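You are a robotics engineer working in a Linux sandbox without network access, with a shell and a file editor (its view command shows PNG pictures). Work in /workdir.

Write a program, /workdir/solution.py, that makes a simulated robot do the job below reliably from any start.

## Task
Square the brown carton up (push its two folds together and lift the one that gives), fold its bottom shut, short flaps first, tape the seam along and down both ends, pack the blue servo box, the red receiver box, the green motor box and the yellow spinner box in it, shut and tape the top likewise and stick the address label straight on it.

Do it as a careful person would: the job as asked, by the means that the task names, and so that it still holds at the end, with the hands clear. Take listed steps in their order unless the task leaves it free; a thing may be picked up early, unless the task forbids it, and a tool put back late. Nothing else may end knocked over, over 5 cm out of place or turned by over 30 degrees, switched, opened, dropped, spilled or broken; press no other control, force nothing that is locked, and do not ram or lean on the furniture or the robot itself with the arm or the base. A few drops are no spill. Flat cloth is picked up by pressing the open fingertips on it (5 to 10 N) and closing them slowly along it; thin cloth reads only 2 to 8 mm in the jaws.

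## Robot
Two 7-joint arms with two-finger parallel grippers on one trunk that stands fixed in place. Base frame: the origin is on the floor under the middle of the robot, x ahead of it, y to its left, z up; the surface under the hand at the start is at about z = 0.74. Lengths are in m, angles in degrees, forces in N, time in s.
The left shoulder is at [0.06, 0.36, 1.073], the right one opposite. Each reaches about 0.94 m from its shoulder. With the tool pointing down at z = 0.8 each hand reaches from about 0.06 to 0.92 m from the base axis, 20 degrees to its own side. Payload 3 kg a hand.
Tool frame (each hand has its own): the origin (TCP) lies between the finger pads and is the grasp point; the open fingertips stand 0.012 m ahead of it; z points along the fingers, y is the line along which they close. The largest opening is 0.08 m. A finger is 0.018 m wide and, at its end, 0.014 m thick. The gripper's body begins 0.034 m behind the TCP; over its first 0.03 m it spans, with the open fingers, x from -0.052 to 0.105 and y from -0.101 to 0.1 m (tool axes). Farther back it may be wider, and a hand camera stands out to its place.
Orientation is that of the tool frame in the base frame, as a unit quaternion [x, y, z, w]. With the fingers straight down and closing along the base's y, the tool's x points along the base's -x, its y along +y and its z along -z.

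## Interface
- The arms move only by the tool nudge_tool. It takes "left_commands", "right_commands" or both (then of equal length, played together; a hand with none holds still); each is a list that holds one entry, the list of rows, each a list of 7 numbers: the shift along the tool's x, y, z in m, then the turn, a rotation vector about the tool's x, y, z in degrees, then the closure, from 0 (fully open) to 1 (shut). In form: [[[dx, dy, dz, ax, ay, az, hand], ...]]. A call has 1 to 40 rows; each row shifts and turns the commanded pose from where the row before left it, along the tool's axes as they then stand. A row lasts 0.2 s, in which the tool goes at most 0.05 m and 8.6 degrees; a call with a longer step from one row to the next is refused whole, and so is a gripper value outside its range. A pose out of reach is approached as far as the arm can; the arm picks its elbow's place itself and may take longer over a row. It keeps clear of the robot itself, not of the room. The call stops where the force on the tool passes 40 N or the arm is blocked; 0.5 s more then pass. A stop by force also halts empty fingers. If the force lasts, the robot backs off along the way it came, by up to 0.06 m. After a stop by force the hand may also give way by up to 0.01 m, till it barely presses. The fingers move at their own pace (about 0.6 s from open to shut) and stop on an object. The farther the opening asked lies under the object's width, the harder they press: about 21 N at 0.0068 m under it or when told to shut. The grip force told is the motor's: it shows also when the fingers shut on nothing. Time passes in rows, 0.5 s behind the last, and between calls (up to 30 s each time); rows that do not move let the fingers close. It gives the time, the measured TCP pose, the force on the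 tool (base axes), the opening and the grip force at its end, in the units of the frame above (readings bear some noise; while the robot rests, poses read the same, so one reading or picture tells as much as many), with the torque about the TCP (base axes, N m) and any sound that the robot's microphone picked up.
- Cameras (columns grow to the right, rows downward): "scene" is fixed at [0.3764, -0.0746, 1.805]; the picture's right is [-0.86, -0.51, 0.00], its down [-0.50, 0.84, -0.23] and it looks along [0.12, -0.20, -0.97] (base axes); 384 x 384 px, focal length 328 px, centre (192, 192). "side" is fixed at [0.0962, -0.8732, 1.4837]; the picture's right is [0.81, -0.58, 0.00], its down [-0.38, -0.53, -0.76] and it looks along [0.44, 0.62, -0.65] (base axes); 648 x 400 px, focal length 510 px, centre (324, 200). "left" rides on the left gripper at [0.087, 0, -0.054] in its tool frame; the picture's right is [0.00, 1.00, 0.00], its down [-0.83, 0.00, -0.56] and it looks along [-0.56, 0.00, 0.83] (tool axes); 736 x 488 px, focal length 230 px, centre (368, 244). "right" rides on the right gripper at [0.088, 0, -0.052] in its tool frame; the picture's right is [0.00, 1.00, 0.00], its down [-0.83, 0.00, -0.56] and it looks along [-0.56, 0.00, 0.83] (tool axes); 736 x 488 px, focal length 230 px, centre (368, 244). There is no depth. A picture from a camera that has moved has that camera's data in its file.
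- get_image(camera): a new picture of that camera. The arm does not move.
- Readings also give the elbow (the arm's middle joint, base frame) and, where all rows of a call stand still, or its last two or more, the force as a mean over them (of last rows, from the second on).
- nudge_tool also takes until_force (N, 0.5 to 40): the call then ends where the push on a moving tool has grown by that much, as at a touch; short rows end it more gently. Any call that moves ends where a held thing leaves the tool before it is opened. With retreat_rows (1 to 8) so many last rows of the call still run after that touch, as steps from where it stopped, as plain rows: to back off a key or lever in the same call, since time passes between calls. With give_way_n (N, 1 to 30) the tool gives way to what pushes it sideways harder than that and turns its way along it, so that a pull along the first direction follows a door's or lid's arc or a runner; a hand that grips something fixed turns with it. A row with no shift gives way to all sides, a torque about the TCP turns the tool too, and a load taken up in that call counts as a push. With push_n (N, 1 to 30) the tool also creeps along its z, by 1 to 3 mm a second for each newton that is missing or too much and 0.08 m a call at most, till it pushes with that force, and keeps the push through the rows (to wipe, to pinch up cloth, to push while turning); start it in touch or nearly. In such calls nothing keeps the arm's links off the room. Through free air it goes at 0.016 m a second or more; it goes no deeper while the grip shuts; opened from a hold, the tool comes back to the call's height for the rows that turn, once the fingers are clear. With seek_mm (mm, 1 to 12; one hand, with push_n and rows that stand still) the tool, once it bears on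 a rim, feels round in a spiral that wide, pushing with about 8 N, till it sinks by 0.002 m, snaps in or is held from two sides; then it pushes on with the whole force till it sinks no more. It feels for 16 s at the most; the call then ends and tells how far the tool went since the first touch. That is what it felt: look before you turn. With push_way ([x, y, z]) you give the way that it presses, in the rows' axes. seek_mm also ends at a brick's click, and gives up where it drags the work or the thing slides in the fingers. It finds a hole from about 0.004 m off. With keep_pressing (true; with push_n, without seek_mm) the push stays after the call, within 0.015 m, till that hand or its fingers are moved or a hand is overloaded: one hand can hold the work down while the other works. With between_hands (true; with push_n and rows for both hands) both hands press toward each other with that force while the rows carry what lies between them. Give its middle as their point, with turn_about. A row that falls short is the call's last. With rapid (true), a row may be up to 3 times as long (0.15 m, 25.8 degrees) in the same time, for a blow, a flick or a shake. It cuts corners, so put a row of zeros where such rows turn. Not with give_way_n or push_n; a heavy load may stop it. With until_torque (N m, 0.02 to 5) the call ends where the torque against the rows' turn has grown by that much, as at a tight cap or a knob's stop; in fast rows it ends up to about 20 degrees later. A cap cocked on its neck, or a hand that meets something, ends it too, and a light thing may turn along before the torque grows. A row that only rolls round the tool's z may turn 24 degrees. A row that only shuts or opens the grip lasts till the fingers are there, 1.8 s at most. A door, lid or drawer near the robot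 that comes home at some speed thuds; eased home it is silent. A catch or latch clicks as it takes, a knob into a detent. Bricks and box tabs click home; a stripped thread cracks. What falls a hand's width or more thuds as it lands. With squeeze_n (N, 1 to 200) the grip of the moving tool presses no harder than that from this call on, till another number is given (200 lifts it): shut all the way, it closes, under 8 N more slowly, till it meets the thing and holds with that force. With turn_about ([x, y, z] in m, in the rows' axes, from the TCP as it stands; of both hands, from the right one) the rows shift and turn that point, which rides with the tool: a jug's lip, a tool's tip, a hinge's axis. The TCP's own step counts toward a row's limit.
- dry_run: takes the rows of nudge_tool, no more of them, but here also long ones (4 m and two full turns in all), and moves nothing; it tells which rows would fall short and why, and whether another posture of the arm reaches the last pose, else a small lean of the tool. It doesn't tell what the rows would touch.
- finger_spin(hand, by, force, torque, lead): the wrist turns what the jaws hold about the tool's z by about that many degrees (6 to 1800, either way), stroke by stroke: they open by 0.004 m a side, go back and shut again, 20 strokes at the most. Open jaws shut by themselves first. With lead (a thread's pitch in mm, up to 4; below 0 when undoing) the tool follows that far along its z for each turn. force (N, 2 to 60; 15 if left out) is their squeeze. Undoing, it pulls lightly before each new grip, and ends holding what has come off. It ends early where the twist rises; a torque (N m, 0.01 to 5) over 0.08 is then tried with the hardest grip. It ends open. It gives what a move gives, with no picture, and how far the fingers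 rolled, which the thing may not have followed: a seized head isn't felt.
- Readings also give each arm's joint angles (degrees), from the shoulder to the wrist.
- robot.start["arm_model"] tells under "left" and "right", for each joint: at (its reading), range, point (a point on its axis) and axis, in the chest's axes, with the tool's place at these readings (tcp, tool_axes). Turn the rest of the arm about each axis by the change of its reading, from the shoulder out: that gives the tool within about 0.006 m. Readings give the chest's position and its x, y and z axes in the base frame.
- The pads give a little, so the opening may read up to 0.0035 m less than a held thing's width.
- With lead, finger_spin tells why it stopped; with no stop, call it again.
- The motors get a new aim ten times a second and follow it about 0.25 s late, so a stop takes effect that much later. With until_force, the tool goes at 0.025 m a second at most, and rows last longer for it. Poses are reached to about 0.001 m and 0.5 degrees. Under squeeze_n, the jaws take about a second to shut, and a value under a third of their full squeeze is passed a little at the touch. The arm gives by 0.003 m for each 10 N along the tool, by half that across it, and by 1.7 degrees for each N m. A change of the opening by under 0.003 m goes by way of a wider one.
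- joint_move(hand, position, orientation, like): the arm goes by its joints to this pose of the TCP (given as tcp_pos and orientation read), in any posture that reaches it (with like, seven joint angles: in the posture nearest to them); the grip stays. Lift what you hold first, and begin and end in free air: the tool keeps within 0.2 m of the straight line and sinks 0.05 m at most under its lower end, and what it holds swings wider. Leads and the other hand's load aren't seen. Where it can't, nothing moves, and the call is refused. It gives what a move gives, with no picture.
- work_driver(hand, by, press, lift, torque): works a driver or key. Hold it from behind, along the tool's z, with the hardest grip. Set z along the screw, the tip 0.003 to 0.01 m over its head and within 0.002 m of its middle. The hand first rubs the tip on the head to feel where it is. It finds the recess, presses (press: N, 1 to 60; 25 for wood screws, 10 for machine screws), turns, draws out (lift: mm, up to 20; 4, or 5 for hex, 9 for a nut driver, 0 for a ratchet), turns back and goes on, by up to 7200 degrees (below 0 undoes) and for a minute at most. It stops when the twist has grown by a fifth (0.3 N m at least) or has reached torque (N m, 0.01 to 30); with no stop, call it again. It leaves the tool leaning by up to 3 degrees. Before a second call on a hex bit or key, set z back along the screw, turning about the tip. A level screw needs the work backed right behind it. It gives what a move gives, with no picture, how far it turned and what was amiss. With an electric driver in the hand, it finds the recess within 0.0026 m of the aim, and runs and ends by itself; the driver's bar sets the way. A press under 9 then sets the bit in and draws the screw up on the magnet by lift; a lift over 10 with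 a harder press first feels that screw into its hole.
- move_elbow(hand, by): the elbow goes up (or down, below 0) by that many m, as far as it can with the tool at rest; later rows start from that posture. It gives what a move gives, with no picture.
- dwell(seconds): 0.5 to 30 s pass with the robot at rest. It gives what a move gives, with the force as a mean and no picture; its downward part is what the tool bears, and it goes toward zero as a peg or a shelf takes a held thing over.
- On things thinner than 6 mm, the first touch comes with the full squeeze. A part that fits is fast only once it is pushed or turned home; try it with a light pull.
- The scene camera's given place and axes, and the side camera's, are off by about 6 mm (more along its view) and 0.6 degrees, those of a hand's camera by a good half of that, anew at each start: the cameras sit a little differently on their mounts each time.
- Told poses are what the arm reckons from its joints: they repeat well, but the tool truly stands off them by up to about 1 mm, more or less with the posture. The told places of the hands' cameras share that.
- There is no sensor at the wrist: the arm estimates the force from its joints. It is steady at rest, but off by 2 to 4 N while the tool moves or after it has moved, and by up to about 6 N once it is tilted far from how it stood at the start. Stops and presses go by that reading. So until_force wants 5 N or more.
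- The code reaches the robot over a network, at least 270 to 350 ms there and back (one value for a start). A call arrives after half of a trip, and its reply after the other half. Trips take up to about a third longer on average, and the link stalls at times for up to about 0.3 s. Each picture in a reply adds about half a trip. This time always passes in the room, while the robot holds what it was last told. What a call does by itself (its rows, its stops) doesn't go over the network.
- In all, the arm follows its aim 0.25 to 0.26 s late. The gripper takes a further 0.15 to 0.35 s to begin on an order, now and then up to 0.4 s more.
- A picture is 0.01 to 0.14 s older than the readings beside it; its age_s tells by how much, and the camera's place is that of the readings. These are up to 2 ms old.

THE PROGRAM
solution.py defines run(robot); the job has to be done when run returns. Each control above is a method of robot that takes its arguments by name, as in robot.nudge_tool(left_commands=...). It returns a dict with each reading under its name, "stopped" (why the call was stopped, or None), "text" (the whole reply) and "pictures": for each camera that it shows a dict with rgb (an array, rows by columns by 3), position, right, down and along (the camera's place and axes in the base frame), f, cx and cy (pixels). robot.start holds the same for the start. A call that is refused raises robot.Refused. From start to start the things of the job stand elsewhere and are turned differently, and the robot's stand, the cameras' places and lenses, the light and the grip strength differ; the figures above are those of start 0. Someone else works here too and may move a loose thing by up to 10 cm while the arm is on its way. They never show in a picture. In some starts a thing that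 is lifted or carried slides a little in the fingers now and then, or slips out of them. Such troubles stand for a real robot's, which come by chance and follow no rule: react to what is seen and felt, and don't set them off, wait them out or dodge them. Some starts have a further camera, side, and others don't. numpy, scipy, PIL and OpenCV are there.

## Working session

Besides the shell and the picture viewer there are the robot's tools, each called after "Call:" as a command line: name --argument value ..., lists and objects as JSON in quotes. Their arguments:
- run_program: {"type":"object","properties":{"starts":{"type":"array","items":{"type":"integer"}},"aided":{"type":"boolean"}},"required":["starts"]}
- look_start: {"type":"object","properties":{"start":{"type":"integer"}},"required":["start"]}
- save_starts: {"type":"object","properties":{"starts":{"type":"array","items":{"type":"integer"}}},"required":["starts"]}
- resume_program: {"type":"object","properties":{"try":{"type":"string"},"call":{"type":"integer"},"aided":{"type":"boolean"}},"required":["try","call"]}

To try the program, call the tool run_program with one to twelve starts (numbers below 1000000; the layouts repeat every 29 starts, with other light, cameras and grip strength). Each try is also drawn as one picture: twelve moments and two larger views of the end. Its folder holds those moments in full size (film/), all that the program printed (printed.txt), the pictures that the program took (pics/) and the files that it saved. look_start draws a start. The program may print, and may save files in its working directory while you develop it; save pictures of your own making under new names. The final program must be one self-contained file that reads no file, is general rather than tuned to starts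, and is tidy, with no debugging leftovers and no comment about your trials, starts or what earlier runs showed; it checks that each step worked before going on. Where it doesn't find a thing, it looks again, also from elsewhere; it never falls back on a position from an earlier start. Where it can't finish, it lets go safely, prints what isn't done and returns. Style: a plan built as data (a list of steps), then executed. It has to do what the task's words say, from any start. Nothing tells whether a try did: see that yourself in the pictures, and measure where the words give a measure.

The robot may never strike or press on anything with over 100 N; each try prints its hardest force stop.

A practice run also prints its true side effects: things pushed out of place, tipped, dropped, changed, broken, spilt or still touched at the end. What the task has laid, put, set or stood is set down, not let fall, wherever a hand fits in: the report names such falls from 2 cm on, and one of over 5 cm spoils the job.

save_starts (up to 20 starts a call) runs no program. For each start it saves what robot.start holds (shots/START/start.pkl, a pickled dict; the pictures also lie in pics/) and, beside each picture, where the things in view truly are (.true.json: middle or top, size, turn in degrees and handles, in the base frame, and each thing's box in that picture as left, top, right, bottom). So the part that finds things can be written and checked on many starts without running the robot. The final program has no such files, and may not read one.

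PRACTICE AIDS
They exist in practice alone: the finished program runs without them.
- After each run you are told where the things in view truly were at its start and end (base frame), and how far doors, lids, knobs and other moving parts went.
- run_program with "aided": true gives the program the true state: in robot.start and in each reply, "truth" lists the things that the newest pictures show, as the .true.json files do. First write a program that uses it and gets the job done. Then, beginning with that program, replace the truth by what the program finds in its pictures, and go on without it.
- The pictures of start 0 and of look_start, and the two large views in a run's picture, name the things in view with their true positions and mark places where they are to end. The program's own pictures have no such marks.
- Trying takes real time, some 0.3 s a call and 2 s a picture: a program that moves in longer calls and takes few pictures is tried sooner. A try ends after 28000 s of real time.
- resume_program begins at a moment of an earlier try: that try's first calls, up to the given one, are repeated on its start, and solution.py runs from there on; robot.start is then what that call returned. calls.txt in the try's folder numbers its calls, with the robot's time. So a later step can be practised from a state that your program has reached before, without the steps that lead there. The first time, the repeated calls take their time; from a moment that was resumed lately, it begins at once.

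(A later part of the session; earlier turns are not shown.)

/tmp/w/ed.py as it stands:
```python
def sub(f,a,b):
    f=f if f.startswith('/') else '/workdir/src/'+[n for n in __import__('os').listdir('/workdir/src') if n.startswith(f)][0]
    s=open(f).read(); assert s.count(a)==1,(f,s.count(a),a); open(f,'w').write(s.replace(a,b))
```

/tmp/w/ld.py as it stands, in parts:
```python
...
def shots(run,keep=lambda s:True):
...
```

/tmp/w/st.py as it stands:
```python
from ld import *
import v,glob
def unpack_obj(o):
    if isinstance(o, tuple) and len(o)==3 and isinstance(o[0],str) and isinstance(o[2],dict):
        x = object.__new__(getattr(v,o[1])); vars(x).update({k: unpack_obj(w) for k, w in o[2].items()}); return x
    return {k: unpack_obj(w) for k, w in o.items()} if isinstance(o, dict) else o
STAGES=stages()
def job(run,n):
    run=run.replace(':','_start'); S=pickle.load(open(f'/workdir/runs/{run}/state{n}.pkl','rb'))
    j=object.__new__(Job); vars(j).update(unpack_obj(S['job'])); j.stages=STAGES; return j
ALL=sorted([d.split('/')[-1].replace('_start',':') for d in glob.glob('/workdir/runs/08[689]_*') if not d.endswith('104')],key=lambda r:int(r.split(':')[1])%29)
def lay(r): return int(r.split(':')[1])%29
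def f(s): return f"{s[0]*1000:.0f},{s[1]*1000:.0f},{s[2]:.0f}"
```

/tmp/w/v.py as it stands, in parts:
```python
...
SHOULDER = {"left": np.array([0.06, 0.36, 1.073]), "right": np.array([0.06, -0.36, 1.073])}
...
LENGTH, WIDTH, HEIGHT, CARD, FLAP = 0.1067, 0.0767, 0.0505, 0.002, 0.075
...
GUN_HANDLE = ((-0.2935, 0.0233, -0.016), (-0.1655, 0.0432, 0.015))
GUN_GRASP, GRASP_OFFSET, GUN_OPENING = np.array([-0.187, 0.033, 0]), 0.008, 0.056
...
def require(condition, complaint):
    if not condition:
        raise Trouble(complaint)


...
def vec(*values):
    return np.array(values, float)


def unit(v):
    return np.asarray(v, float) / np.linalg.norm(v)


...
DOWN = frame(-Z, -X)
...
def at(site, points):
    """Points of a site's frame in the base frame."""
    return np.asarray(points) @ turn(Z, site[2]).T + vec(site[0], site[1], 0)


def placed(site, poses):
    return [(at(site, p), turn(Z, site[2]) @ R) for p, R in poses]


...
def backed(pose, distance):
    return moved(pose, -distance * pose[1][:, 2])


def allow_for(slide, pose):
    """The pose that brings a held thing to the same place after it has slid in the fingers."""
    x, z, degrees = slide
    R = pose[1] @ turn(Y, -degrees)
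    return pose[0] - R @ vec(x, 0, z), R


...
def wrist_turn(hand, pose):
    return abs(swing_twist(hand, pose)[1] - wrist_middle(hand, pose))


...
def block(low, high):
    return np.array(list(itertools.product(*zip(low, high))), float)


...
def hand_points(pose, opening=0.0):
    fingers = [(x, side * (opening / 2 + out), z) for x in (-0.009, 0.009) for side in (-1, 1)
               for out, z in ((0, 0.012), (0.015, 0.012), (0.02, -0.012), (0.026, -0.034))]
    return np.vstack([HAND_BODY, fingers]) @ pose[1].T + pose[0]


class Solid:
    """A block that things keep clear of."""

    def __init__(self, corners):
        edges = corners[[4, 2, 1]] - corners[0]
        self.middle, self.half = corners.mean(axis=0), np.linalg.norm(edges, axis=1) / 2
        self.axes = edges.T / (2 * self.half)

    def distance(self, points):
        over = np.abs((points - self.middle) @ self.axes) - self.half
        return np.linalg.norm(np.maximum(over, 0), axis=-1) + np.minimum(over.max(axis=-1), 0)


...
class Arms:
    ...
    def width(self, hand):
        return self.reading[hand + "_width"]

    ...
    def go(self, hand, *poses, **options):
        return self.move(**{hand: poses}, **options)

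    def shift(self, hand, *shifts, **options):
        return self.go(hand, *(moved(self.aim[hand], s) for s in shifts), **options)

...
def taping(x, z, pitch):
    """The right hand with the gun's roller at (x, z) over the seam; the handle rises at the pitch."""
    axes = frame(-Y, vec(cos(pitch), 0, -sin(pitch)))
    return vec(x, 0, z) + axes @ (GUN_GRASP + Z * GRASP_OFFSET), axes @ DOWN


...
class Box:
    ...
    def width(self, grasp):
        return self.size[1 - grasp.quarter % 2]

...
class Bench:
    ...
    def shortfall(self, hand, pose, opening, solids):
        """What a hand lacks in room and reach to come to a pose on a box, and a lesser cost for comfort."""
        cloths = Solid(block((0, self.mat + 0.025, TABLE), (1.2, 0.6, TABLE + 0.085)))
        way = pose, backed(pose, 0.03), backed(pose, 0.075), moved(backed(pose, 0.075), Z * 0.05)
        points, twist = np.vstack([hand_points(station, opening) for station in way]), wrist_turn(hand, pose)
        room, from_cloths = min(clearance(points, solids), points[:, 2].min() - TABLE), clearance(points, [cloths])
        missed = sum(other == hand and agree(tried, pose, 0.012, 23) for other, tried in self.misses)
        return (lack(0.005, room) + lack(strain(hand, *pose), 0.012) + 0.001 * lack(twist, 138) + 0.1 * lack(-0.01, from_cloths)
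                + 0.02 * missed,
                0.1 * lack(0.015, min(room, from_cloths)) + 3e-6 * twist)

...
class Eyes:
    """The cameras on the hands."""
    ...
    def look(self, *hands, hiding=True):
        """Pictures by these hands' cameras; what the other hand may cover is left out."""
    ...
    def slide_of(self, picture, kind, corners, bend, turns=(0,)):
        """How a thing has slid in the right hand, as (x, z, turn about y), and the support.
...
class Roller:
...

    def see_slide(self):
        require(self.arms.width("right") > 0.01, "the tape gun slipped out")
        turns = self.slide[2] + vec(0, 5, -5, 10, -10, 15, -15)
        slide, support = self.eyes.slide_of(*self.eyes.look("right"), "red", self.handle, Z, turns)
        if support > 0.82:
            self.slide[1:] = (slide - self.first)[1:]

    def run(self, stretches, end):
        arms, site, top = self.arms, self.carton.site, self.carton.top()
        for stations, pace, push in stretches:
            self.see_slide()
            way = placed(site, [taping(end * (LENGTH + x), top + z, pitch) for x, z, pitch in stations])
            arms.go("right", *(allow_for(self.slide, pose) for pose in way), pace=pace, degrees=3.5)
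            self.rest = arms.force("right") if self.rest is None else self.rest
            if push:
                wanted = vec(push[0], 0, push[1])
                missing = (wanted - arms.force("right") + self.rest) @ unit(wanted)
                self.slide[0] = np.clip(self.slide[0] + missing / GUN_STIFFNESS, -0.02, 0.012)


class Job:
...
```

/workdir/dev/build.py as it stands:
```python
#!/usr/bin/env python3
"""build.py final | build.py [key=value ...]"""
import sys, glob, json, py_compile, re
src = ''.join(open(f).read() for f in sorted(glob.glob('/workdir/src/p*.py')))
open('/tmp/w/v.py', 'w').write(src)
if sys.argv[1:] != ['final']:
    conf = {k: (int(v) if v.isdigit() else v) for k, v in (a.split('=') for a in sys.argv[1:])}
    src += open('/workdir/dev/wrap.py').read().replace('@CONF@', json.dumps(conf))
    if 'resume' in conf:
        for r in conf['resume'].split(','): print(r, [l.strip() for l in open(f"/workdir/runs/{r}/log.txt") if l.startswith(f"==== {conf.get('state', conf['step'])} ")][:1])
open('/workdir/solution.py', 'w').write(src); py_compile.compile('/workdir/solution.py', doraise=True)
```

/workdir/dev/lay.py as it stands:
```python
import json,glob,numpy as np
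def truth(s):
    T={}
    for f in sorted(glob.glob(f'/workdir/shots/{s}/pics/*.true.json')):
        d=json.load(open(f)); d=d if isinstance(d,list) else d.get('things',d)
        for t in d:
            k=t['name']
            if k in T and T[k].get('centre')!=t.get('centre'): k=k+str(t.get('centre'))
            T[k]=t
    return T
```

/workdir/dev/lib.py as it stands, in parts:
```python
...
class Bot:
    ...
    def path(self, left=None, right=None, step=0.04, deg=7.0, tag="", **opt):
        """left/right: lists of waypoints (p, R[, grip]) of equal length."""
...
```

```bash
cd /workdir; cat src/p3_poses.py; cat /tmp/w/ld.py /tmp/w/ed.py; df -h /workdir /tmp | tail -2; free -g
```

```text
# ---------------------------------------------------------------- the hands' poses at their work

def fingertip(point, push, R):
    """The pose at which the shut fingertips just touch, at the point, a face that they push."""
    across = np.abs(R.T @ push)
    return point - 0.012 * R[:, 2] - push * (0.008 * across[0] + 0.014 * across[1]), R


def on_flat(up):
    """Flat carton: the open right fingertips on its middle."""
    return vec(0, -0.075, TABLE + 0.02 + up), DOWN


def backstop(angle, inward, up=0.0):
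    """Lying carton: the left fingertips just over the table, against the left fold. They lean back as the wall rises."""
    tilt, clear = np.interp(angle, (30, 60), (6, 28)), np.interp(angle, (20, 60), (0.0008, 0.004))
    R = lean(-Y, tilt, Y)
    return vec(0, 0.105 - inward, TABLE + clear + 0.019 * sin(tilt) + up) + R @ vec(0.0095, 0, -0.012), R


def in_fold(angle, inward, up=0.0):
    """Lying carton: the lower fingertip of the open right hand in the crease of the right fold."""
    R = lean(Y, 20, -X)
    return vec(0, inward - 0.105 - 0.15 * cos(angle), TABLE + 0.0042 + 0.15 * sin(angle) + up) - R @ vec(0, -0.04, 0.012), R


def astride(angle, up):
    """Lying carton: that finger against the right wall, and the other one on the top, or so far over it."""
    depth = 0.08 * sin(20) - up
    return in_fold(angle, depth * min(cos(angle) / sin(angle), 0.36) - 0.004, 0.0038 - depth)


def clamp(z, half, dip, roll, x=0.0):
    """Both hands' fingertips toward each other along y. Roll 0: the cameras toward the robot; 90: up."""
    return [fingertip(vec(x, 0, z) - push * half, push, turn(np.cross(Z, push), dip) @ frame(push, turn(Y, roll) @ -X))
            for push in (-Y, Y)]


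def on_flap(middle, inward, angle, radius, R, folding=True, gap=0.0):
    """Upright carton: shut fingers against an upper flap, which stands at 0 and is shut at 90 degrees."""
    half, rise = (LENGTH, SHORT_HINGE) if inward[0] else (WIDTH, HEIGHT)
    along = Z * cos(angle) + inward * sin(angle)
    face = (Z * sin(angle) - inward * cos(angle)) * (1 if folding else -1)
    hinge = Z * (middle + rise) - inward * half + face * (CARD + gap)
    p, _ = fingertip(hinge + along * radius, -face, R)
    edge = R.T @ (hinge + along * FLAP - p)
    if edge[2] < 0.012:
        flank = unit(R.T @ -face * (1, 1, 0) + 1e-9)
        p = p - R @ flank * max(0.0, 0.008 * abs(flank[0]) + 0.014 * abs(flank[1]) - edge @ flank)
    return p, R


def on_short_flaps(angle, up=0.0):
    """Bottom up, the length across the robot: one finger of each open hand on a short flap."""
    poses = []
    for inward in (-X, X):
        R = lean(inward, 18, Y)
        along, face = Z * cos(angle) + inward * sin(angle), Z * sin(angle) - inward * cos(angle)
        point = Z * (ON_FLAPS + SHORT_HINGE + up) - inward * LENGTH + along * np.interp(angle, (0, 90), (0.06, 0.04))
        sideways = R[:, 1] * np.sign(R[:, 1] @ inward)
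        poses.append((point + face * (CARD + 0.007 * abs(sideways @ face)) - 0.012 * R[:, 2] - 0.047 * sideways, R))
    return poses


def pinching(up):
    """Bottom up, the length across the robot: the right fingers astride the near long flap."""
    return vec(0, WIDTH, ON_FLAPS + TUBE - 0.0175 + up), DOWN


def on_long_flaps(middle, angle, gap=0.0):
    radius, tilt = np.interp(angle, (0, 60), (0.06, 0.045)), np.interp(angle, (-60, -40), (50, 30))
    return [on_flap(middle, inward, angle, radius, lean(inward, tilt, -inward), gap=gap) for inward in (-Y, Y)]


def in_long_flaps(angle, gap=0.0):
    radius, tilt = np.interp(angle, (-125, -60), (0.045, 0.06)), np.interp(angle, (-125, -60), (10, 25))
    return [on_flap(ON_BOTTOM, inward, angle, radius, lean(inward, tilt, -inward), False, gap) for inward in (-Y, Y)]


def on_short_flap(inward, angle, folding=True, gap=0.0):
    """Top up: the right fingers against one short flap."""
    radius = np.interp(angle, (0, 90), (0.058, 0.04))
    return on_flap(ON_BOTTOM, inward, angle, radius, lean(Y, 8, -Y), folding, gap)


def on_rim(up):
    """Top up: the left fingers on the left wall, holding the carton down."""
    return fingertip(vec(0, WIDTH, ON_BOTTOM + HEIGHT + CARD + up), -Z, lean(-Y, 35, Y))


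def over_seam(top, up):
    """The open left fingers, one on each long flap, near the robot's end."""
    return fingertip(vec(-0.058, 0, top + up), -Z, turn(Z, -40) @ turn(Y, -30) @ DOWN)


def beside_seam(top, up, out=0.0):
    return fingertip(vec(0, 0.058 + out, top + up), -Z, lean(-Y, 50, Y))


def taping(x, z, pitch):
    """The right hand with the gun's roller at (x, z) over the seam; the handle rises at the pitch."""
    axes = frame(-Y, vec(cos(pitch), 0, -sin(pitch)))
    return vec(x, 0, z) + axes @ (GUN_GRASP + Z * GRASP_OFFSET), axes @ DOWN


HANDOVER = vec(0.52, -0.07, 1.08)


def hanging_gun(backward, away=0.0):
    """The right hand on the handle of the gun, which hangs nose down; its camera is up at 0 and down at 180."""
    return HANDOVER - Y * (GRASP_OFFSET + away), frame(Y, turn(Y, -backward) @ Z)


def on_hanging_gun(twist, up=0.0):
    """The left hand on the end of that handle."""
    return HANDOVER + Z * (0.096 + up), turn(Z, twist) @ DOWN


def at_ends(top):
    """The left camera on the carton's near end, the right one on its far end."""
    return [facing(x, y, top + 0.11, top - 0.04) for x, y in ((-0.22, 0.03), (0.22, -0.03))]


def at_held_label():
    return facing(-0.16, 0.24, LABEL_END[2] + 0.26, LABEL_END[2])


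def standing_on(corners, R, box):
    """The hand's pose at which a held box, with these corners in the tool's frame, stands at a box's place."""
    turned = corners @ R.T
    return vec(*box.site[:2] - turned[:, :2].mean(axis=0), box.base - turned[:, 2].min()), R


def at_label(ahead=0.0, up=0.0):
    """The right hand with the label's free end between its fingers, one over and one under it."""
    R = frame(X - Z, -Y)
    return vec(0.014 - LABEL[0] / 2 + ahead, 0, LABEL_Z + up) - 0.012 * R[:, 2], R


LABEL_END = vec(-0.056, 0.035, ON_BOTTOM + HEIGHT + CARD)
HELD_LABEL = block((-LABEL[1] / 2, 0, 0), (LABEL[1] / 2, 0, LABEL[0]))[[0, 1, 4, 5]] @ turn(X, -10).T


def laying(angle, pitch=40):
    """The right hand with the label's free end on the carton, the label rising at the angle."""
    return LABEL_END + 0.1136 * vec(cos(angle), 0, sin(angle)), frame(vec(-cos(pitch), 0, -sin(pitch)), Y)


def on_label(along, up):
    return fingertip(LABEL_END + vec(along, 0.015, up), -Z, turn(Z, -70) @ turn(Y, -45) @ DOWN)

from v import *
import pickle,time,sys,os
sys.path.insert(0,'/workdir/dev')
from lay import truth
np.set_printoptions(precision=3,suppress=True,linewidth=160)
GUN={0:(0.632,-0.641,7),4:(0.608,-0.72,32),25:(0.704,-0.701,-2),27:(0.566,-0.613,-5)}
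FLAT={4:dict(centre=(0.534,-0.374),yaw=-77)}
def err(a,b,per=360): return np.r_[(a[:2]-b[:2])*1000,wrap(a[2]-b[2],per)]
def load(s):
    S=pickle.load(open(f'/workdir/runs/048_start{s}/survey.pkl','rb'))
    P=[Picture(o['hand'],o['shot'],0.08,np.zeros(6)) for o in S]
    f=f'm{s}.pkl'
    if not os.path.exists(f): pickle.dump(calibrate(P),open(f,'wb'))
    m=pickle.load(open(f,'rb')); P=[Picture(o['hand'],o['shot'],0.08,m[o['hand']]) for o in S]
    for h in HANDS:
        Q=[p for p in P if p.hand==h]
        for p in Q: p.correct(m[h])
        c=table_cast(Q)
        for p in Q: p.balance(c)
    return P,truth(s)
def draw(p,models,free=True):
    im=p.rgb.astype(np.uint8).copy()
    if free: im[(p.free-cv2.erode(p.free,np.ones((3,3))))>0]=(0,255,255)
    for m in models:
        _,_,pts=outline(p,m,3)
        for u,v in pts: im[int(round(v)),int(round(u))]=(255,0,255)
    return im
def shots(run,keep=lambda s:True):
    import glob
    run=run.replace(':','_start'); d=(glob.glob(f'/workdir/runs/{run}')+glob.glob(f'/workdir/runs/{run}*'))[0]
    D=pickle.load(open(d+'/shots.pkl','rb')); out=[]
    for s in filter(keep,D['shots']):
        raw=s['shot']['rgb']
        if isinstance(raw,tuple): raw=np.fromfile(d+'/shots.bin',np.uint8,raw[1],offset=raw[0])
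        sh={**s['shot'],'rgb':cv2.imdecode(raw,cv2.IMREAD_COLOR)}
        p=Picture(s['hand'],sh,s['reading'][s['hand']+'_width'],D['mounts'][s['hand']]); p.balance(D['casts'][s['hand']]); p.meta=s; out.append(p)
    return out
def thing(T,name): return next((t for t in T or [] if t['name'].startswith(name)),None)
def sub(f,a,b):
    f=f if f.startswith('/') else '/workdir/src/'+[n for n in __import__('os').listdir('/workdir/src') if n.startswith(f)][0]
    s=open(f).read(); assert s.count(a)==1,(f,s.count(a),a); open(f,'w').write(s.replace(a,b))
/dev/vda        252G   11G   71G  14% /
/dev/vda        252G   11G   71G  14% /
               total        used        free      shared  buff/cache   available
Mem:               3           0           3           0           0           3
Swap:              0           0           0
```

```bash
cd /tmp/w; cat > e1.py <<'EOF'
from ed import sub
sub('p6', '''    def see_slide(self):
        require(self.arms.width("right") > 0.01, "the tape gun slipped out")
        turns = self.slide[2] + vec(0, 5, -5, 10, -10, 15, -15)
        slide, support = self.eyes.slide_of(*self.eyes.look("right"), "red", self.handle, Z, turns)
        if support > 0.82:
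            self.slide[1:] = (slide - self.first)[1:]

    def run(self, stretches, end):
        arms, site, top = self.arms, self.carton.site, self.carton.top()
        for stations, pace, push in stretches:
            self.see_slide()
            way = placed(site, [taping(end * (LENGTH + x), top + z, pitch) for x, z, pitch in stations])
            arms.go("right", *(allow_for(self.slide, pose) for pose in way), pace=pace, degrees=3.5)
            self.rest''', '''    def see_slide(self):
        turns = self.slide[2] + vec(0, 5, -5, 10, -10, 15, -15)
        slide, support = self.eyes.slide_of(*self.eyes.look("right"), "red", self.handle, Z, turns)
        if support > 0.55:
            self.slide[1:] = (slide - self.first)[1:]

    def run(self, stretches, end):
        """While the handle lies nearly level, it doesn't stand out in the pictures, and isn't looked at."""
        arms, site, top = self.arms, self.carton.site, self.carton.top()
        for stations, pace, push in stretches:
            require(arms.width("right") > 0.01, "the tape gun slipped out")
            if stations[0][2] > 30:
                self.see_slide()
            way = placed(site, [taping(end * (LENGTH + x), top + z, pitch) for x, z, pitch in stations])
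            try:
                arms.go("right", *(allow_for(self.slide, pose) for pose in way), pace=pace, degrees=3.5)
            except OutOfReach:
                arms.shift("right", Y * -0.06)  # The arm is cramped at the trunk, and gets free sideways.
                raise
            self.rest''')
sub('p4', '''        points, twist = np.vstack([hand_points(station, opening) for station in way]), wrist_turn(hand, pose)
''', '''        points = np.vstack([hand_points(station, opening) for station in way] + [under_wrist(hand, pose)])
        twist = wrist_turn(hand, pose)
''')
sub('p1', '''class Solid:
    """A block''', '''def under_wrist(hand, pose):
    """Points along the underside of the wrist, which juts out toward the shoulder."""
    joint, along = backed(pose, 0.2104)[0], pose[1][:, 2]
    toward = unit(np.cross(np.cross(along, SHOULDER[hand] - joint), along))
    return joint + np.outer((0.04, 0.088, 0.14), toward) - Z * 0.06


class Solid:
    """A block''')
EOF
python3 e1.py; /workdir/dev/build.py attempts=7
cat > t4.py <<'EOF'
from ld import *
import glob
class A:
    def pose(s,h): return vec(*s.r['right_tcp_pos']), Rotation.from_quat(s.r['right_orientation']).as_matrix()
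for d in sorted(sum((glob.glob(f'/workdir/runs/{r}_start*') for r in sys.argv[1:]),[])):
    run=os.path.basename(d)
    P=shots(run,keep=lambda s:s['who'].startswith('tape') and s['hand']=='right' and 0.015<s['reading']['right_width']<0.03)
    e=Eyes(None,A()); handle=(block(*GUN_HANDLE) - GUN_GRASP - Z * GRASP_OFFSET) @ DOWN; out=[]
    last=0; lt=-1e9; k=0
    for p in P:
        e.arms.r=p.meta['reading']
        t=e.arms.r['clock']
        if t-lt>25: last=0; out.append('|'); k=0
        lt=t; k+=1
        if k in (12,13,14): continue
        v,q=e.slide_of(p,'red',handle,Z,last+vec(0,5,-5,10,-10,15,-15))
        if q>0.55: 
            if abs(v[2]-last)>1.2: out.append(f"[{k}]{v[2]:.1f}/{v[1]*1000:.0f}/{q*100:.0f}")
            last=v[2]
        else: out.append(f"[{k}]x")
    print(run,' '.join(out),flush=True)
EOF
python3 t4.py 086 > o1.txt & python3 t4.py 088 089 > o2.txt; wait; cat o1.txt o2.txt
```

```text
086_start61 | |
086_start62 | |
086_start66 | |
086_start70 | |
086_start73 | |
086_start75 | |
086_start77 | |
086_start80 | |
086_start83 | [2]1.5/-1/95 | | [2]2.7/-2/88
086_start85 | |
088_start104 | |
088_start87 | |
088_start88 | |
088_start89 | [15]0.6/1/85 | [2]2.0/0/89
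088_start92 | |
088_start93 | |
088_start94 | |
088_start96 | |
088_start97 | |
088_start98 | [2]9.2/-0/94 [15]11.7/-1/80 | [2]12.0/0/90 | [2]2.7/0/93 | [2]2.7/0/93
089_start100 | |
089_start101 | [2]5.7/-0/86 | [2]8.8/2/79 [3]10.7/1/69 [4]8.6/-0/78 [8]14.3/-1/70
089_start103 | [2]3.8/1/94 | [2]3.3/1/95
089_start105 | |
089_start107 | [2]7.5/-1/85 | [2]6.2/-1/85 [7]7.8/2/88
089_start108 |
089_start110 | [2]3.7/-1/93 | [2]4.3/-1/92
089_start111 | |
089_start113 |
089_start115 | |
```

```bash
cd /tmp/w; cat s3.py | head -40; (python3 s3.py 0 2 > o1.txt 2>&1 & python3 s3.py 1 2 > o2.txt 2>&1; wait); cat o1.txt o2.txt | cut -c1-220
```

```text
from st import *
k,n=int(sys.argv[1]),int(sys.argv[2])
for r in ALL[k::n]:
    j=job(r,1); b=j.bench; t=time.time()
    busy=j.choose_sites()
    C=Carton(j.sites["top up"], ON_BOTTOM, (-45, -20, -75, -75)); carton=C.solids(); thin=[Solid(p) for p in C.pieces()]
    old=[nm for nm,box in b.boxes.items() if clearance(busy, box.solids()) < ELBOW_ROOM or b.packing_grasp(box, b.solids(nm) + thin).shortfall > 0.004]
    waiting=[nm for nm,box in b.boxes.items() if clearance(busy, box.solids()) < ELBOW_ROOM or b.packing_grasp(box, b.solids(nm) + carton).shortfall > 0.004]
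    out=f"{lay(r)} top {f(j.sites['top up'])} old {[x[0] for x in old]} new {[x[0] for x in waiting]} "
    while waiting:
        name=min(waiting, key=lambda n: b.best_grasp(b.boxes[n], b.solids(n)).shortfall); waiting.remove(name)
        g=b.best_grasp(b.boxes[name], b.solids(name)+j.carton.solids()); there=b.spot_for(name,g,busy,carton); b.boxes[name]=there
        out+=f"{name[0]}:{g.hand[0]}{g.shortfall*1000:.0f}->{f(there.site)} "
    real=Carton(j.sites["top up"]+(-0.003,0.008,0), ON_BOTTOM, (-42, -10, -68, -72)).solids()
    out+='| pack '
    for nm in BOXES:
        out+=f"{b.packing_grasp(b.boxes[nm], b.solids(nm) + real).shortfall*1000:.0f} "; del b.boxes[nm]
    print(out,f"{time.time()-t:.0f}s",flush=True)
0 top 545,-315,5 old ['g'] new ['g'] g:r0->706,-8,-180 | pack 0 0 0 0  10s
2 top 545,-315,5 old ['r', 'g'] new ['r', 'g'] r:r0->722,-46,-180 g:r0->737,-638,-270 | pack 0 0 0 0  13s
4 top 545,-335,0 old ['r', 'g', 'y'] new ['r', 'g', 'y'] r:r0->393,-628,0 g:r0->453,-717,-270 y:r0->393,-66,90 | pack 0 0 0 0  16s
6 top 525,-315,5 old [] new [] | pack 0 0 0 0  8s
8 top 545,-315,5 old ['b', 'r', 'g'] new ['b', 'r', 'g'] b:r0->736,-62,-180 r:r0->393,-48,-90 g:r0->453,-669,-180 | pack 0 0 0 0  17s
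10 top 545,-315,0 old [] new [] | pack 0 0 0 0  8s
12 top 555,-315,5 old ['r', 'g', 'y'] new ['r', 'g', 'y'] r:r0->705,-83,0 g:r0->735,-172,0 y:r0->495,-690,-270 | pack 0 0 0 0  16s
14 top 535,-315,5 old ['g', 'y'] new ['g', 'y'] g:r0->663,-48,-90 y:r0->722,26,-180 | pack 4 0 0 0  14s
16 top 555,-315,0 old ['b', 'y'] new ['b', 'y'] b:r0->705,-105,90 y:r0->495,28,0 | pack 0 0 0 0  13s
18 top 545,-315,0 old ['y'] new ['y'] y:r0->393,-610,90 | pack 0 0 0 0  11s
20 top 545,-315,5 old ['r'] new ['r'] r:r0->441,2,0 | pack 0 0 0 0  11s
22 top 515,-315,5 old ['b', 'y'] new ['b', 'y'] b:r0->616,-12,-270 y:l0->780,32,90 | pack 0 0 0 1  14s
24 top 535,-315,5 old ['b'] new ['b'] b:r0->438,30,0 | pack 0 0 0 0  11s
26 top 515,-365,0 old ['g'] new ['g'] g:r0->393,36,-180 | pack 0 0 0 0  10s
28 top 555,-315,5 old [] new [] | pack 1 0 0 0  8s
1 top 545,-315,0 old ['b'] new ['b'] b:r0->440,-18,-90 | pack 0 0 0 0  11s
3 top 515,-315,5 old ['b', 'g', 'y'] new ['b', 'g', 'y'] b:r0->691,-72,-270 g:r0->393,-708,-270 y:r0->706,-708,-270 | pack 0 0 0 0  16s
5 top 555,-315,5 old ['r'] new ['r', 'y'] r:r0->680,36,-180 y:r0->680,-68,180 | pack 0 0 0 0  14s
7 top 555,-315,5 old ['b'] new ['b'] b:r0->630,28,-180 | pack 0 0 0 1  11s
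9 top 545,-315,5 old [] new [] | pack 0 0 4 0  8s
11 top 555,-315,5 old ['b', 'r', 'g'] new ['b', 'r', 'g'] b:r0->796,-628,-180 r:r0->491,-717,-180 g:r0->796,-244,-180 | pack 0 0 0 0  17s
13 top 535,-325,0 old ['b'] new ['b', 'g'] b:r0->616,-10,0 g:r0->766,-232,0 | pack 0 0 0 0  13s
15 top 515,-315,5 old ['b'] new ['b'] b:r0->646,34,-180 | pack 0 0 1 0  11s
17 top 535,-315,5 old ['b', 'g', 'y'] new ['b', 'g', 'y'] b:r0->630,-20,-180 g:r0->720,-50,0 y:r0->391,-686,0 | pack 0 0 0 0  16s
19 top 555,-315,5 old ['r', 'g'] new ['r', 'g'] r:r0->630,36,0 g:l0->780,6,90 | pack 0 0 0 0  14s
21 top 545,-315,5 old [] new ['b'] b:r2->410,-4,0 | pack 0 0 0 1  11s
23 top 515,-305,10 old ['g', 'y'] new ['b', 'g', 'y'] b:r0->391,19,-180 g:r0->705,-25,-180 y:r0->466,34,0 | pack 0 0 0 0  17s
25 top 555,-315,5 old ['b', 'y'] new ['b', 'y'] b:r0->638,-2,-180 y:l0->768,-2,-90 | pack 0 0 1 0  13s
27 top 525,-335,0 old ['b', 'r', 'y'] new ['b', 'r', 'y'] b:r0->618,21,-180 r:l0->737,6,0 y:r0->412,21,-180 | pack 0 0 0 0  15s
```

```bash
cd /workdir; dev/build.py attempts=7; cp -r src /tmp/w/src_091
```

```text
(no output)
```

Call:
run_program --starts '[130,137,142,139,132,138,119,143,131,129]' --aided true

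```text
start 130: the program ran to its end; ended at 1235 s after 476 calls; force stops 0; side effects: linen sock2 was pushed out of place; picture: runs/091_start130/film.png
truly, at the start (base frame, m): brown carton middle [0.563, -0.267, 0.742], turned -77.0 degrees; blue servo box middle [0.438, -0.101, 0.754], turned -88.0 degrees; brown carton inside top [0.519, -0.277, 0.818], turned -77.0 degrees; red receiver box middle [0.419, -0.017, 0.752], turned 176.0 degrees; green motor box middle [0.551, -0.091, 0.76], turned 64.0 degrees; yellow spinner box middle [0.581, -0.01, 0.758], turned 1.0 degrees; address label middle [0.752, -0.133, 0.815], turned -92.0 degrees; brown carton back bottom flap middle [0.51, -0.433, 0.751], turned to 0.0 degrees (shut 90.0, open 0.0); brown carton right bottom flap middle [0.521, -0.462, 0.744], turned to -0.0 degrees (shut 90.0, open 0.0); brown carton front bottom flap middle [0.476, -0.287, 0.742], turned to 0.0 degrees (shut 90.0, open 0.0); brown carton left bottom flap middle [0.473, -0.257, 0.748], turned to 0.0 degrees (shut 90.0, open 0.0); brown carton back wall middle [0.597, -0.413, 0.751], turned to 178.0 degrees (shut 90.0, open 0.0); brown carton right wall middle [0.604, -0.443, 0.744], turned to 2.0 degrees (shut 90.0, open 0.0); yellow polishing cloth middle [0.383, 0.151, 0.763], its own corners [[0.462, 0.175, 0.743], [0.442, 0.101, 0.75], [0.401, 0.096, 0.741], [0.357, 0.234, 0.742]], 22% lying open; brown carton left wall middle [0.556, -0.238, 0.748], turned to 2.0 degrees (shut 90.0, open 0.0); grey sock middle [0.561, 0.13, 0.769], its own corners (two of the hem, then the upper outer ends) [[0.535, 0.095, 0.745], [0.59, 0.147, 0.749], [0.548, 0.166, 0.75], [0.593, 0.171, 0.75]], the middle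 of its top edge [0.559, 0.091, 0.775], 21% lying open
truly, at the end (base frame, m): brown carton middle [0.542, -0.234, 0.793], turned 5.0 degrees; blue servo box middle [0.542, -0.276, 0.759], turned 94.0 degrees; brown carton inside top [0.548, -0.31, 0.748], turned 5.0 degrees; red receiver box middle [0.546, -0.347, 0.755], turned -176.0 degrees; green motor box middle [0.545, -0.342, 0.787], turned 4.0 degrees; yellow spinner box middle [0.545, -0.279, 0.791], turned -175.0 degrees; address label middle [0.544, -0.277, 0.845], turned 95.0 degrees; red tape gun middle [0.551, -0.709, 0.769], turned -2.0 degrees; brown carton back top flap middle [0.545, -0.35, 0.843], turned to 90.0 degrees (shut 90.0, open 0.0); yellow polishing cloth middle [0.383, 0.151, 0.763], its own corners [[0.462, 0.175, 0.743], [0.442, 0.101, 0.75], [0.401, 0.096, 0.741], [0.357, 0.234, 0.742]], 22% lying open; brown carton back wall middle [0.549, -0.388, 0.792], turned to 87.7 degrees (shut 90.0, open 0.0); brown carton left top flap middle [0.477, -0.318, 0.839], turned to 89.9 degrees (shut 90.0, open 0.0); brown carton left wall middle [0.439, -0.32, 0.792], turned to 92.3 degrees (shut 90.0, open 0.0); red terry cloth middle [0.627, 0.304, 0.76], its own corners [[0.617, 0.329, 0.743], [0.731, 0.328, 0.743], [0.74, 0.3, 0.743], [0.544, 0.37, 0.743]], 26% lying open; brown carton right top flap middle [0.613, -0.303, 0.839], turned to 89.9 degrees (shut 90.0, open 0.0); brown carton front top flap middle [0.545, -0.272, 0.843], turned to 90.2 degrees (shut 90.0, open 0.0)
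truly, parts that move: brown carton back bottom flap turns from 90 (shut) to 0 (open) degrees: 0 at the start, 0 to 90.3 on the way, 89.9 at the end; brown carton right bottom flap turns from 90 (shut) to 0 (open) degrees: -0 at the start, -0 to 151 on the way, 89.7 at the end; brown carton front bottom flap turns from 90 (shut) to 0 (open) degrees: 0 at the start, 0 to 90.3 on the way, 90 at the end; brown carton left bottom flap turns from 90 (shut) to 0 (open) degrees: 0 at the start, 0 to 151.1 on the way, 89.7 at the end; brown carton back wall turns from 90 (shut) to 0 (open) degrees: 178 at the start, 45 to 178 on the way, 87.7 at the end; brown carton right wall turns from 90 (shut) to 0 (open) degrees: 2 at the start, 2 to 135 on the way, 92.3 at the end; brown carton left wall turns from 90 (shut) to 0 (open) degrees: 2 at the start, 2 to 135 on the way, 92.3 at the end; brown carton right top flap turns from 90 (shut) to 0 (open) degrees: -0 at the start, -19 to 151.2 on the way, 89.9 at the end
While trying to tape the bottom: stopped in row 20 (right hand): the held thing left the tool; the commanded pose is now the measured one
The carton is packed, taped and labelled.

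start 137: the program ran to its end; ended at 1238 s after 463 calls; force stops 0; side effects: none; picture: runs/091_start137/film.png
truly, at the start (base frame, m): brown carton middle [0.497, -0.212, 0.742], turned -104.0 degrees; blue servo box middle [0.637, -0.096, 0.754], turned -17.0 degrees; brown carton inside top [0.453, -0.201, 0.818], turned -104.0 degrees; red receiver box middle [0.615, 0.005, 0.752], turned 126.0 degrees; green motor box middle [0.492, -0.033, 0.76], turned 83.0 degrees; yellow spinner box middle [0.771, 0.012, 0.758], turned -148.0 degrees; address label middle [0.756, -0.114, 0.815], turned -82.0 degrees; brown carton back top flap middle [0.546, -0.379, 0.751], turned to 0.0 degrees (shut 90.0, open 0.0); brown carton back wall middle [0.46, -0.357, 0.751], turned to 178.0 degrees (shut 90.0, open 0.0); brown carton back bottom flap middle [0.374, -0.335, 0.751], turned to 0.0 degrees (shut 90.0, open 0.0); yellow polishing cloth middle [0.383, 0.151, 0.763], its own corners [[0.462, 0.175, 0.743], [0.442, 0.101, 0.75], [0.401, 0.096, 0.741], [0.357, 0.234, 0.742]], 22% lying open; brown carton front top flap middle [0.583, -0.234, 0.742], turned to 0.0 degrees (shut 90.0, open 0.0); red tape gun middle [0.626, -0.668, 0.769], turned 11.0 degrees; grey sock middle [0.561, 0.13, 0.769], its own corners (two of the hem, then the upper outer ends) [[0.535, 0.095, 0.745], [0.59, 0.147, 0.749], [0.548, 0.166, 0.75], [0.593, 0.171, 0.75]], the middle of its top edge [0.559, 0.091, 0.775], 21% lying open; brown carton left top flap middle [0.586, -0.204, 0.748], turned to 0.0 degrees (shut 90.0, open 0.0); brown carton left wall middle [0.504, -0.183, 0.748], turned to 2.0 degrees (shut 90.0, open 0.0)
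truly, at the end (base frame, m): brown carton middle [0.539, -0.222, 0.792], turned 3.0 degrees; blue servo box middle [0.539, -0.265, 0.759], turned 93.0 degrees; brown carton inside top [0.543, -0.299, 0.748], turned 3.0 degrees; red receiver box middle [0.541, -0.333, 0.759], turned -87.0 degrees; green motor box middle [0.539, -0.33, 0.791], turned 94.0 degrees; yellow spinner box middle [0.539, -0.273, 0.791], turned 2.0 degrees; address label middle [0.539, -0.262, 0.845], turned 93.0 degrees; red tape gun middle [0.622, -0.667, 0.769], turned 10.0 degrees; yellow polishing cloth middle [0.383, 0.151, 0.763], its own corners [[0.462, 0.175, 0.743], [0.442, 0.101, 0.75], [0.401, 0.096, 0.741], [0.357, 0.234, 0.742]], 22% lying open; brown carton back top flap middle [0.539, -0.338, 0.843], turned to 89.9 degrees (shut 90.0, open 0.0); brown carton back wall middle [0.541, -0.376, 0.792], turned to 87.6 degrees (shut 90.0, open 0.0); brown carton left top flap middle [0.471, -0.305, 0.839], turned to 90.5 degrees (shut 90.0, open 0.0); brown carton left wall middle [0.433, -0.305, 0.792], turned to 92.4 degrees (shut 90.0, open 0.0); red terry cloth middle [0.627, 0.304, 0.76], its own corners [[0.617, 0.329, 0.743], [0.731, 0.328, 0.743], [0.74, 0.3, 0.743], [0.544, 0.37, 0.743]], 26% lying open; brown carton right top flap middle [0.608, -0.294, 0.839], turned to 90.0 degrees (shut 90.0, open 0.0)
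truly, parts that move: brown carton back top flap turns from 90 (shut) to 0 (open) degrees: 0 at the start, -122.4 to 90.3 on the way, 89.9 at the end; brown carton back wall turns from 90 (shut) to 0 (open) degrees: 178 at the start, 45 to 178 on the way, 87.6 at the end; brown carton back bottom flap turns from 90 (shut) to 0 (open) degrees: 0 at the start, 0 to 90.3 on the way, 90 at the end; brown carton front top flap turns from 90 (shut) to 0 (open) degrees: 0 at the start, -123.8 to 90.3 on the way, 90.3 at the end; brown carton left top flap turns from 90 (shut) to 0 (open) degrees: 0 at the start, -80.2 to 153.4 on the way, 90.5 at the end; brown carton left wall turns from 90 (shut) to 0 (open) degrees: 2 at the start, 2 to 135 on the way, 92.4 at the end; brown carton left bottom flap turns from 90 (shut) to 0 (open) degrees: 0 at the start, 0 to 150.6 on the way, 89.7 at the end; brown carton front bottom flap turns from 90 (shut) to 0 (open) degrees: 0 at the start, 0 to 90.3 on the way, 90 at the end
While trying to make room: the blue box isn't where it was
While trying to square it up: the carton isn't square
The carton is packed, taped and labelled.

start 142: the program ran to its end; ended at 1415 s after 529 calls; force stops 0; side effects: none; picture: runs/091_start142/film.png
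truly, at the start (base frame, m): brown carton middle [0.526, -0.308, 0.742], turned -86.0 degrees; blue servo box middle [0.592, 0.007, 0.754], turned 124.0 degrees; brown carton inside top [0.482, -0.311, 0.818], turned -86.0 degrees; red receiver box middle [0.537, -0.09, 0.752], turned -36.0 degrees; green motor box middle [0.45, -0.122, 0.76], turned 152.0 degrees; yellow spinner box middle [0.807, -0.049, 0.758], turned -94.0 degrees; address label middle [0.646, -0.113, 0.815], turned -85.0 degrees; brown carton left bottom flap middle [0.44, -0.283, 0.748], turned to 0.0 degrees (shut 90.0, open 0.0); brown carton front bottom flap middle [0.438, -0.314, 0.742], turned to 0.0 degrees (shut 90.0, open 0.0); brown carton back bottom flap middle [0.447, -0.463, 0.751], turned to 0.0 degrees (shut 90.0, open 0.0); brown carton left wall middle [0.525, -0.278, 0.748], turned to 2.0 degrees (shut 90.0, open 0.0); label feeder middle [0.672, -0.111, 0.777], turned -85.0 degrees; grey sock middle [0.705, 0.126, 0.771], its own corners (two of the hem, then the upper outer ends) [[0.659, 0.146, 0.743], [0.695, 0.106, 0.754], [0.713, 0.134, 0.741], [0.73, 0.181, 0.742]], the middle of its top edge [0.713, 0.139, 0.83], 22% lying open; brown carton back wall middle [0.536, -0.458, 0.751], turned to 178.0 degrees (shut 90.0, open 0.0); brown carton right bottom flap middle [0.453, -0.493, 0.744], turned to -0.0 degrees (shut 90.0, open 0.0); grey sock middle [0.561, 0.13, 0.769], its own corners (two of the hem, then the upper outer ends) [[0.535, 0.095, 0.745], [0.59, 0.147, 0.749], [0.548, 0.166, 0.75], [0.593, 0.171, 0.75]], the middle of its top edge [0.559, 0.091, 0.775], 21% lying open
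truly, at the end (base frame, m): brown carton middle [0.562, -0.234, 0.793], turned 5.0 degrees; blue servo box middle [0.565, -0.275, 0.761], turned -73.0 degrees; brown carton inside top [0.568, -0.31, 0.748], turned 5.0 degrees; red receiver box middle [0.567, -0.341, 0.759], turned -85.0 degrees; green motor box middle [0.565, -0.344, 0.791], turned -176.0 degrees; yellow spinner box middle [0.564, -0.273, 0.793], turned 6.0 degrees; address label middle [0.565, -0.273, 0.845], turned 95.0 degrees; red tape gun middle [0.563, -0.664, 0.769], turned 10.0 degrees; brown carton back top flap middle [0.565, -0.349, 0.843], turned to 89.9 degrees (shut 90.0, open 0.0); yellow polishing cloth middle [0.383, 0.151, 0.763], its own corners [[0.462, 0.175, 0.743], [0.442, 0.101, 0.75], [0.401, 0.096, 0.741], [0.357, 0.234, 0.742]], 22% lying open; brown carton left top flap middle [0.497, -0.318, 0.839], turned to 89.9 degrees (shut 90.0, open 0.0); brown carton back wall middle [0.569, -0.387, 0.792], turned to 87.6 degrees (shut 90.0, open 0.0); brown carton left wall middle [0.459, -0.32, 0.792], turned to 92.4 degrees (shut 90.0, open 0.0); red terry cloth middle [0.627, 0.304, 0.76], its own corners [[0.617, 0.329, 0.743], [0.731, 0.328, 0.743], [0.74, 0.3, 0.743], [0.544, 0.37, 0.743]], 26% lying open; brown carton front top flap middle [0.565, -0.272, 0.843], turned to 90.2 degrees (shut 90.0, open 0.0); brown carton right top flap middle [0.634, -0.303, 0.839], turned to 89.9 degrees (shut 90.0, open 0.0)
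truly, parts that move: brown carton left bottom flap turns from 90 (shut) to 0 (open) degrees: 0 at the start, 0 to 149.3 on the way, 89.7 at the end; brown carton front bottom flap turns from 90 (shut) to 0 (open) degrees: 0 at the start, -0.2 to 90.3 on the way, 89.9 at the end; brown carton back bottom flap turns from 90 (shut) to 0 (open) degrees: 0 at the start, 0 to 90.3 on the way, 90 at the end; brown carton left wall turns from 90 (shut) to 0 (open) degrees: 2 at the start, 2 to 135 on the way, 92.4 at the end; brown carton back wall turns from 90 (shut) to 0 (open) degrees: 178 at the start, 45 to 178 on the way, 87.6 at the end; brown carton right bottom flap turns from 90 (shut) to 0 (open) degrees: -0 at the start, -0 to 150.7 on the way, 89.7 at the end; brown carton right wall turns from 90 (shut) to 0 (open) degrees: 2 at the start, 2 to 135 on the way, 92.4 at the end; brown carton back top flap turns from 90 (shut) to 0 (open) degrees: 0 at the start, -122.4 to 90.3 on the way, 89.9 at the end
While trying to make room: stopped in row 7 (right hand): the held thing left the tool; the commanded pose is now the measured one
While trying to make room: the green box isn't where it was
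While trying to pack the yellow spinner box: stopped in row 13 (right hand): the held thing left the tool; the commanded pose is now the measured one
The carton is packed, taped and labelled.

start 139: the program ran to its end; ended at 1196 s after 440 calls; force stops 0; side effects: none; picture: runs/091_start139/film.png
truly, at the start (base frame, m): brown carton middle [0.499, -0.297, 0.742], turned -79.0 degrees; blue servo box middle [0.434, -0.108, 0.754], turned -172.0 degrees; brown carton inside top [0.455, -0.305, 0.818], turned -79.0 degrees; red receiver box middle [0.601, -0.004, 0.752], turned -130.0 degrees; green motor box middle [0.55, -0.13, 0.76], turned 85.0 degrees; yellow spinner box middle [0.642, -0.137, 0.758], turned -81.0 degrees; address label middle [0.743, -0.144, 0.815], turned -90.0 degrees; brown carton back bottom flap middle [0.44, -0.46, 0.751], turned to 0.0 degrees (shut 90.0, open 0.0); grey sock middle [0.561, 0.13, 0.769], its own corners (two of the hem, then the upper outer ends) [[0.535, 0.095, 0.745], [0.59, 0.147, 0.749], [0.548, 0.166, 0.75], [0.593, 0.171, 0.75]], the middle of its top edge [0.559, 0.091, 0.775], 21% lying open; brown carton right bottom flap middle [0.449, -0.489, 0.744], turned to -0.0 degrees (shut 90.0, open 0.0); brown carton front bottom flap middle [0.412, -0.313, 0.742], turned to 0.0 degrees (shut 90.0, open 0.0); brown carton back wall middle [0.527, -0.444, 0.751], turned to 178.0 degrees (shut 90.0, open 0.0); yellow polishing cloth middle [0.383, 0.151, 0.763], its own corners [[0.462, 0.175, 0.743], [0.442, 0.101, 0.75], [0.401, 0.096, 0.741], [0.357, 0.234, 0.742]], 22% lying open; brown carton left bottom flap middle [0.41, -0.283, 0.748], turned to 0.0 degrees (shut 90.0,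 open 0.0); brown carton left wall middle [0.493, -0.267, 0.748], turned to 2.0 degrees (shut 90.0, open 0.0); brown carton back top flap middle [0.614, -0.427, 0.751], turned to 0.0 degrees (shut 90.0, open 0.0)
truly, at the end (base frame, m): brown carton middle [0.551, -0.238, 0.793], turned 0.0 degrees; blue servo box middle [0.547, -0.282, 0.758], turned 1.0 degrees; brown carton inside top [0.552, -0.315, 0.748], turned 0.0 degrees; red receiver box middle [0.547, -0.351, 0.755], turned 1.0 degrees; green motor box middle [0.547, -0.345, 0.787], turned 91.0 degrees; address label middle [0.551, -0.279, 0.845], turned 90.0 degrees; red tape gun middle [0.587, -0.658, 0.769], turned 10.0 degrees; brown carton back top flap middle [0.546, -0.353, 0.843], turned to 90.0 degrees (shut 90.0, open 0.0); yellow polishing cloth middle [0.383, 0.151, 0.763], its own corners [[0.462, 0.175, 0.743], [0.442, 0.101, 0.75], [0.401, 0.096, 0.741], [0.357, 0.234, 0.742]], 22% lying open; brown carton back wall middle [0.546, -0.392, 0.792], turned to 87.6 degrees (shut 90.0, open 0.0); brown carton left top flap middle [0.48, -0.317, 0.839], turned to 90.6 degrees (shut 90.0, open 0.0); brown carton left wall middle [0.442, -0.316, 0.792], turned to 92.4 degrees (shut 90.0, open 0.0); brown carton right top flap middle [0.617, -0.313, 0.839], turned to 89.9 degrees (shut 90.0, open 0.0); red terry cloth middle [0.627, 0.304, 0.76], its own corners [[0.617, 0.329, 0.743], [0.731, 0.328, 0.743], [0.74, 0.3, 0.743], [0.544, 0.37, 0.743]], 26% lying open; brown carton front top flap middle [0.552, -0.276, 0.843], turned to 90.2 degrees (shut 90.0, open 0.0)
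truly, parts that move: brown carton back bottom flap turns from 90 (shut) to 0 (open) degrees: 0 at the start, 0 to 90.3 on the way, 89.9 at the end; brown carton right bottom flap turns from 90 (shut) to 0 (open) degrees: -0 at the start, -0 to 151.2 on the way, 89.7 at the end; brown carton front bottom flap turns from 90 (shut) to 0 (open) degrees: 0 at the start, 0 to 90.3 on the way, 90 at the end; brown carton back wall turns from 90 (shut) to 0 (open) degrees: 178 at the start, 45 to 178 on the way, 87.6 at the end; brown carton left bottom flap turns from 90 (shut) to 0 (open) degrees: 0 at the start, 0 to 149.7 on the way, 89.7 at the end; brown carton left wall turns from 90 (shut) to 0 (open) degrees: 2 at the start, 2 to 135 on the way, 92.4 at the end; brown carton back top flap turns from 90 (shut) to 0 (open) degrees: 0 at the start, -119.6 to 90.3 on the way, 90 at the end; brown carton left top flap turns from 90 (shut) to 0 (open) degrees: 0 at the start, -77.6 to 153.3 on the way, 90.6 at the end
The carton is packed, taped and labelled.

start 132: the program ran to its end; ended at 1318 s after 497 calls; force stops 2, the hardest at 44 N; side effects: none; picture: runs/091_start132/film.png
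truly, at the start (base frame, m): brown carton middle [0.668, -0.278, 0.742], turned -92.0 degrees; blue servo box middle [0.594, -0.107, 0.754], turned -112.0 degrees; brown carton inside top [0.623, -0.277, 0.818], turned -92.0 degrees; red receiver box middle [0.701, -0.016, 0.752], turned -179.0 degrees; green motor box middle [0.604, 0.002, 0.76], turned -54.0 degrees; yellow spinner box middle [0.504, -0.127, 0.758], turned 19.0 degrees; address label middle [0.8, -0.074, 0.815], turned -87.0 degrees; grey sock middle [0.661, 0.13, 0.769], its own corners (two of the hem, then the upper outer ends) [[0.635, 0.095, 0.745], [0.69, 0.147, 0.749], [0.648, 0.166, 0.75], [0.693, 0.171, 0.75]], the middle of its top edge [0.659, 0.091, 0.775], 21% lying open; yellow polishing cloth middle [0.483, 0.151, 0.763], its own corners [[0.562, 0.175, 0.743], [0.542, 0.101, 0.75], [0.501, 0.096, 0.741], [0.457, 0.234, 0.742]], 22% lying open; brown carton back bottom flap middle [0.574, -0.426, 0.751], turned to 0.0 degrees (shut 90.0, open 0.0); brown carton front bottom flap middle [0.579, -0.276, 0.742], turned to 0.0 degrees (shut 90.0, open 0.0); grey sock middle [0.805, 0.126, 0.771], its own corners (two of the hem, then the upper outer ends) [[0.759, 0.146, 0.743], [0.795, 0.106, 0.754], [0.813, 0.134, 0.741], [0.83, 0.181, 0.742]], the middle of its top edge [0.813, 0.139, 0.83], 22% lying open; brown carton left bottom flap middle [0.584, -0.246, 0.748], turned to 0.0 degrees (shut 90.0, open 0.0); red terry cloth middle [0.727, 0.304, 0.76], its own corners [[0.717, 0.329, 0.743], [0.831, 0.328, 0.743], [0.84, 0.3, 0.743], [0.644, 0.37, 0.743]], 26% lying open; brown carton back wall middle [0.663, -0.428, 0.751], turned to 178.0 degrees (shut 90.0, open 0.0); brown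 carton left wall middle [0.669, -0.248, 0.748], turned to 2.0 degrees (shut 90.0, open 0.0)
truly, at the end (base frame, m): brown carton middle [0.552, -0.234, 0.792], turned 6.0 degrees; blue servo box middle [0.553, -0.276, 0.759], turned 86.0 degrees; brown carton inside top [0.56, -0.311, 0.748], turned 6.0 degrees; red receiver box middle [0.56, -0.344, 0.759], turned 96.0 degrees; green motor box middle [0.558, -0.343, 0.791], turned 96.0 degrees; address label middle [0.558, -0.275, 0.845], turned 96.0 degrees; brown carton back top flap middle [0.558, -0.35, 0.843], turned to 90.0 degrees (shut 90.0, open 0.0); brown carton left top flap middle [0.489, -0.32, 0.839], turned to 89.9 degrees (shut 90.0, open 0.0); brown carton back wall middle [0.562, -0.388, 0.792], turned to 87.7 degrees (shut 90.0, open 0.0); red tape gun middle [0.657, -0.623, 0.769], turned 7.0 degrees; yellow polishing cloth middle [0.483, 0.151, 0.763], its own corners [[0.562, 0.175, 0.743], [0.542, 0.101, 0.75], [0.501, 0.096, 0.741], [0.457, 0.234, 0.742]], 22% lying open; brown carton left wall middle [0.451, -0.323, 0.792], turned to 92.3 degrees (shut 90.0, open 0.0); brown carton front top flap middle [0.556, -0.272, 0.843], turned to 90.3 degrees (shut 90.0, open 0.0); brown carton right top flap middle [0.625, -0.302, 0.839], turned to 89.9 degrees (shut 90.0, open 0.0)
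truly, parts that move: brown carton back bottom flap turns from 90 (shut) to 0 (open) degrees: 0 at the start, 0 to 90.3 on the way, 90 at the end; brown carton front bottom flap turns from 90 (shut) to 0 (open) degrees: 0 at the start, 0 to 90.3 on the way, 90 at the end; brown carton left bottom flap turns from 90 (shut) to 0 (open) degrees: 0 at the start, 0 to 150.3 on the way, 89.7 at the end; brown carton back wall turns from 90 (shut) to 0 (open) degrees: 178 at the start, 45 to 178 on the way, 87.7 at the end; brown carton left wall turns from 90 (shut) to 0 (open) degrees: 2 at the start, 2 to 135 on the way, 92.3 at the end; brown carton back top flap turns from 90 (shut) to 0 (open) degrees: 0 at the start, -120.3 to 90.3 on the way, 90 at the end; brown carton right bottom flap turns from 90 (shut) to 0 (open) degrees: -0 at the start, -0 to 151.4 on the way, 89.7 at the end; brown carton right wall turns from 90 (shut) to 0 (open) degrees: 2 at the start, 2 to 135 on the way, 92.3 at the end
While trying to make room: stopped in row 14 (right hand): the force on the tool passed its limit at 44 N (the readings are from after the stop); the commanded pose is now the measured one
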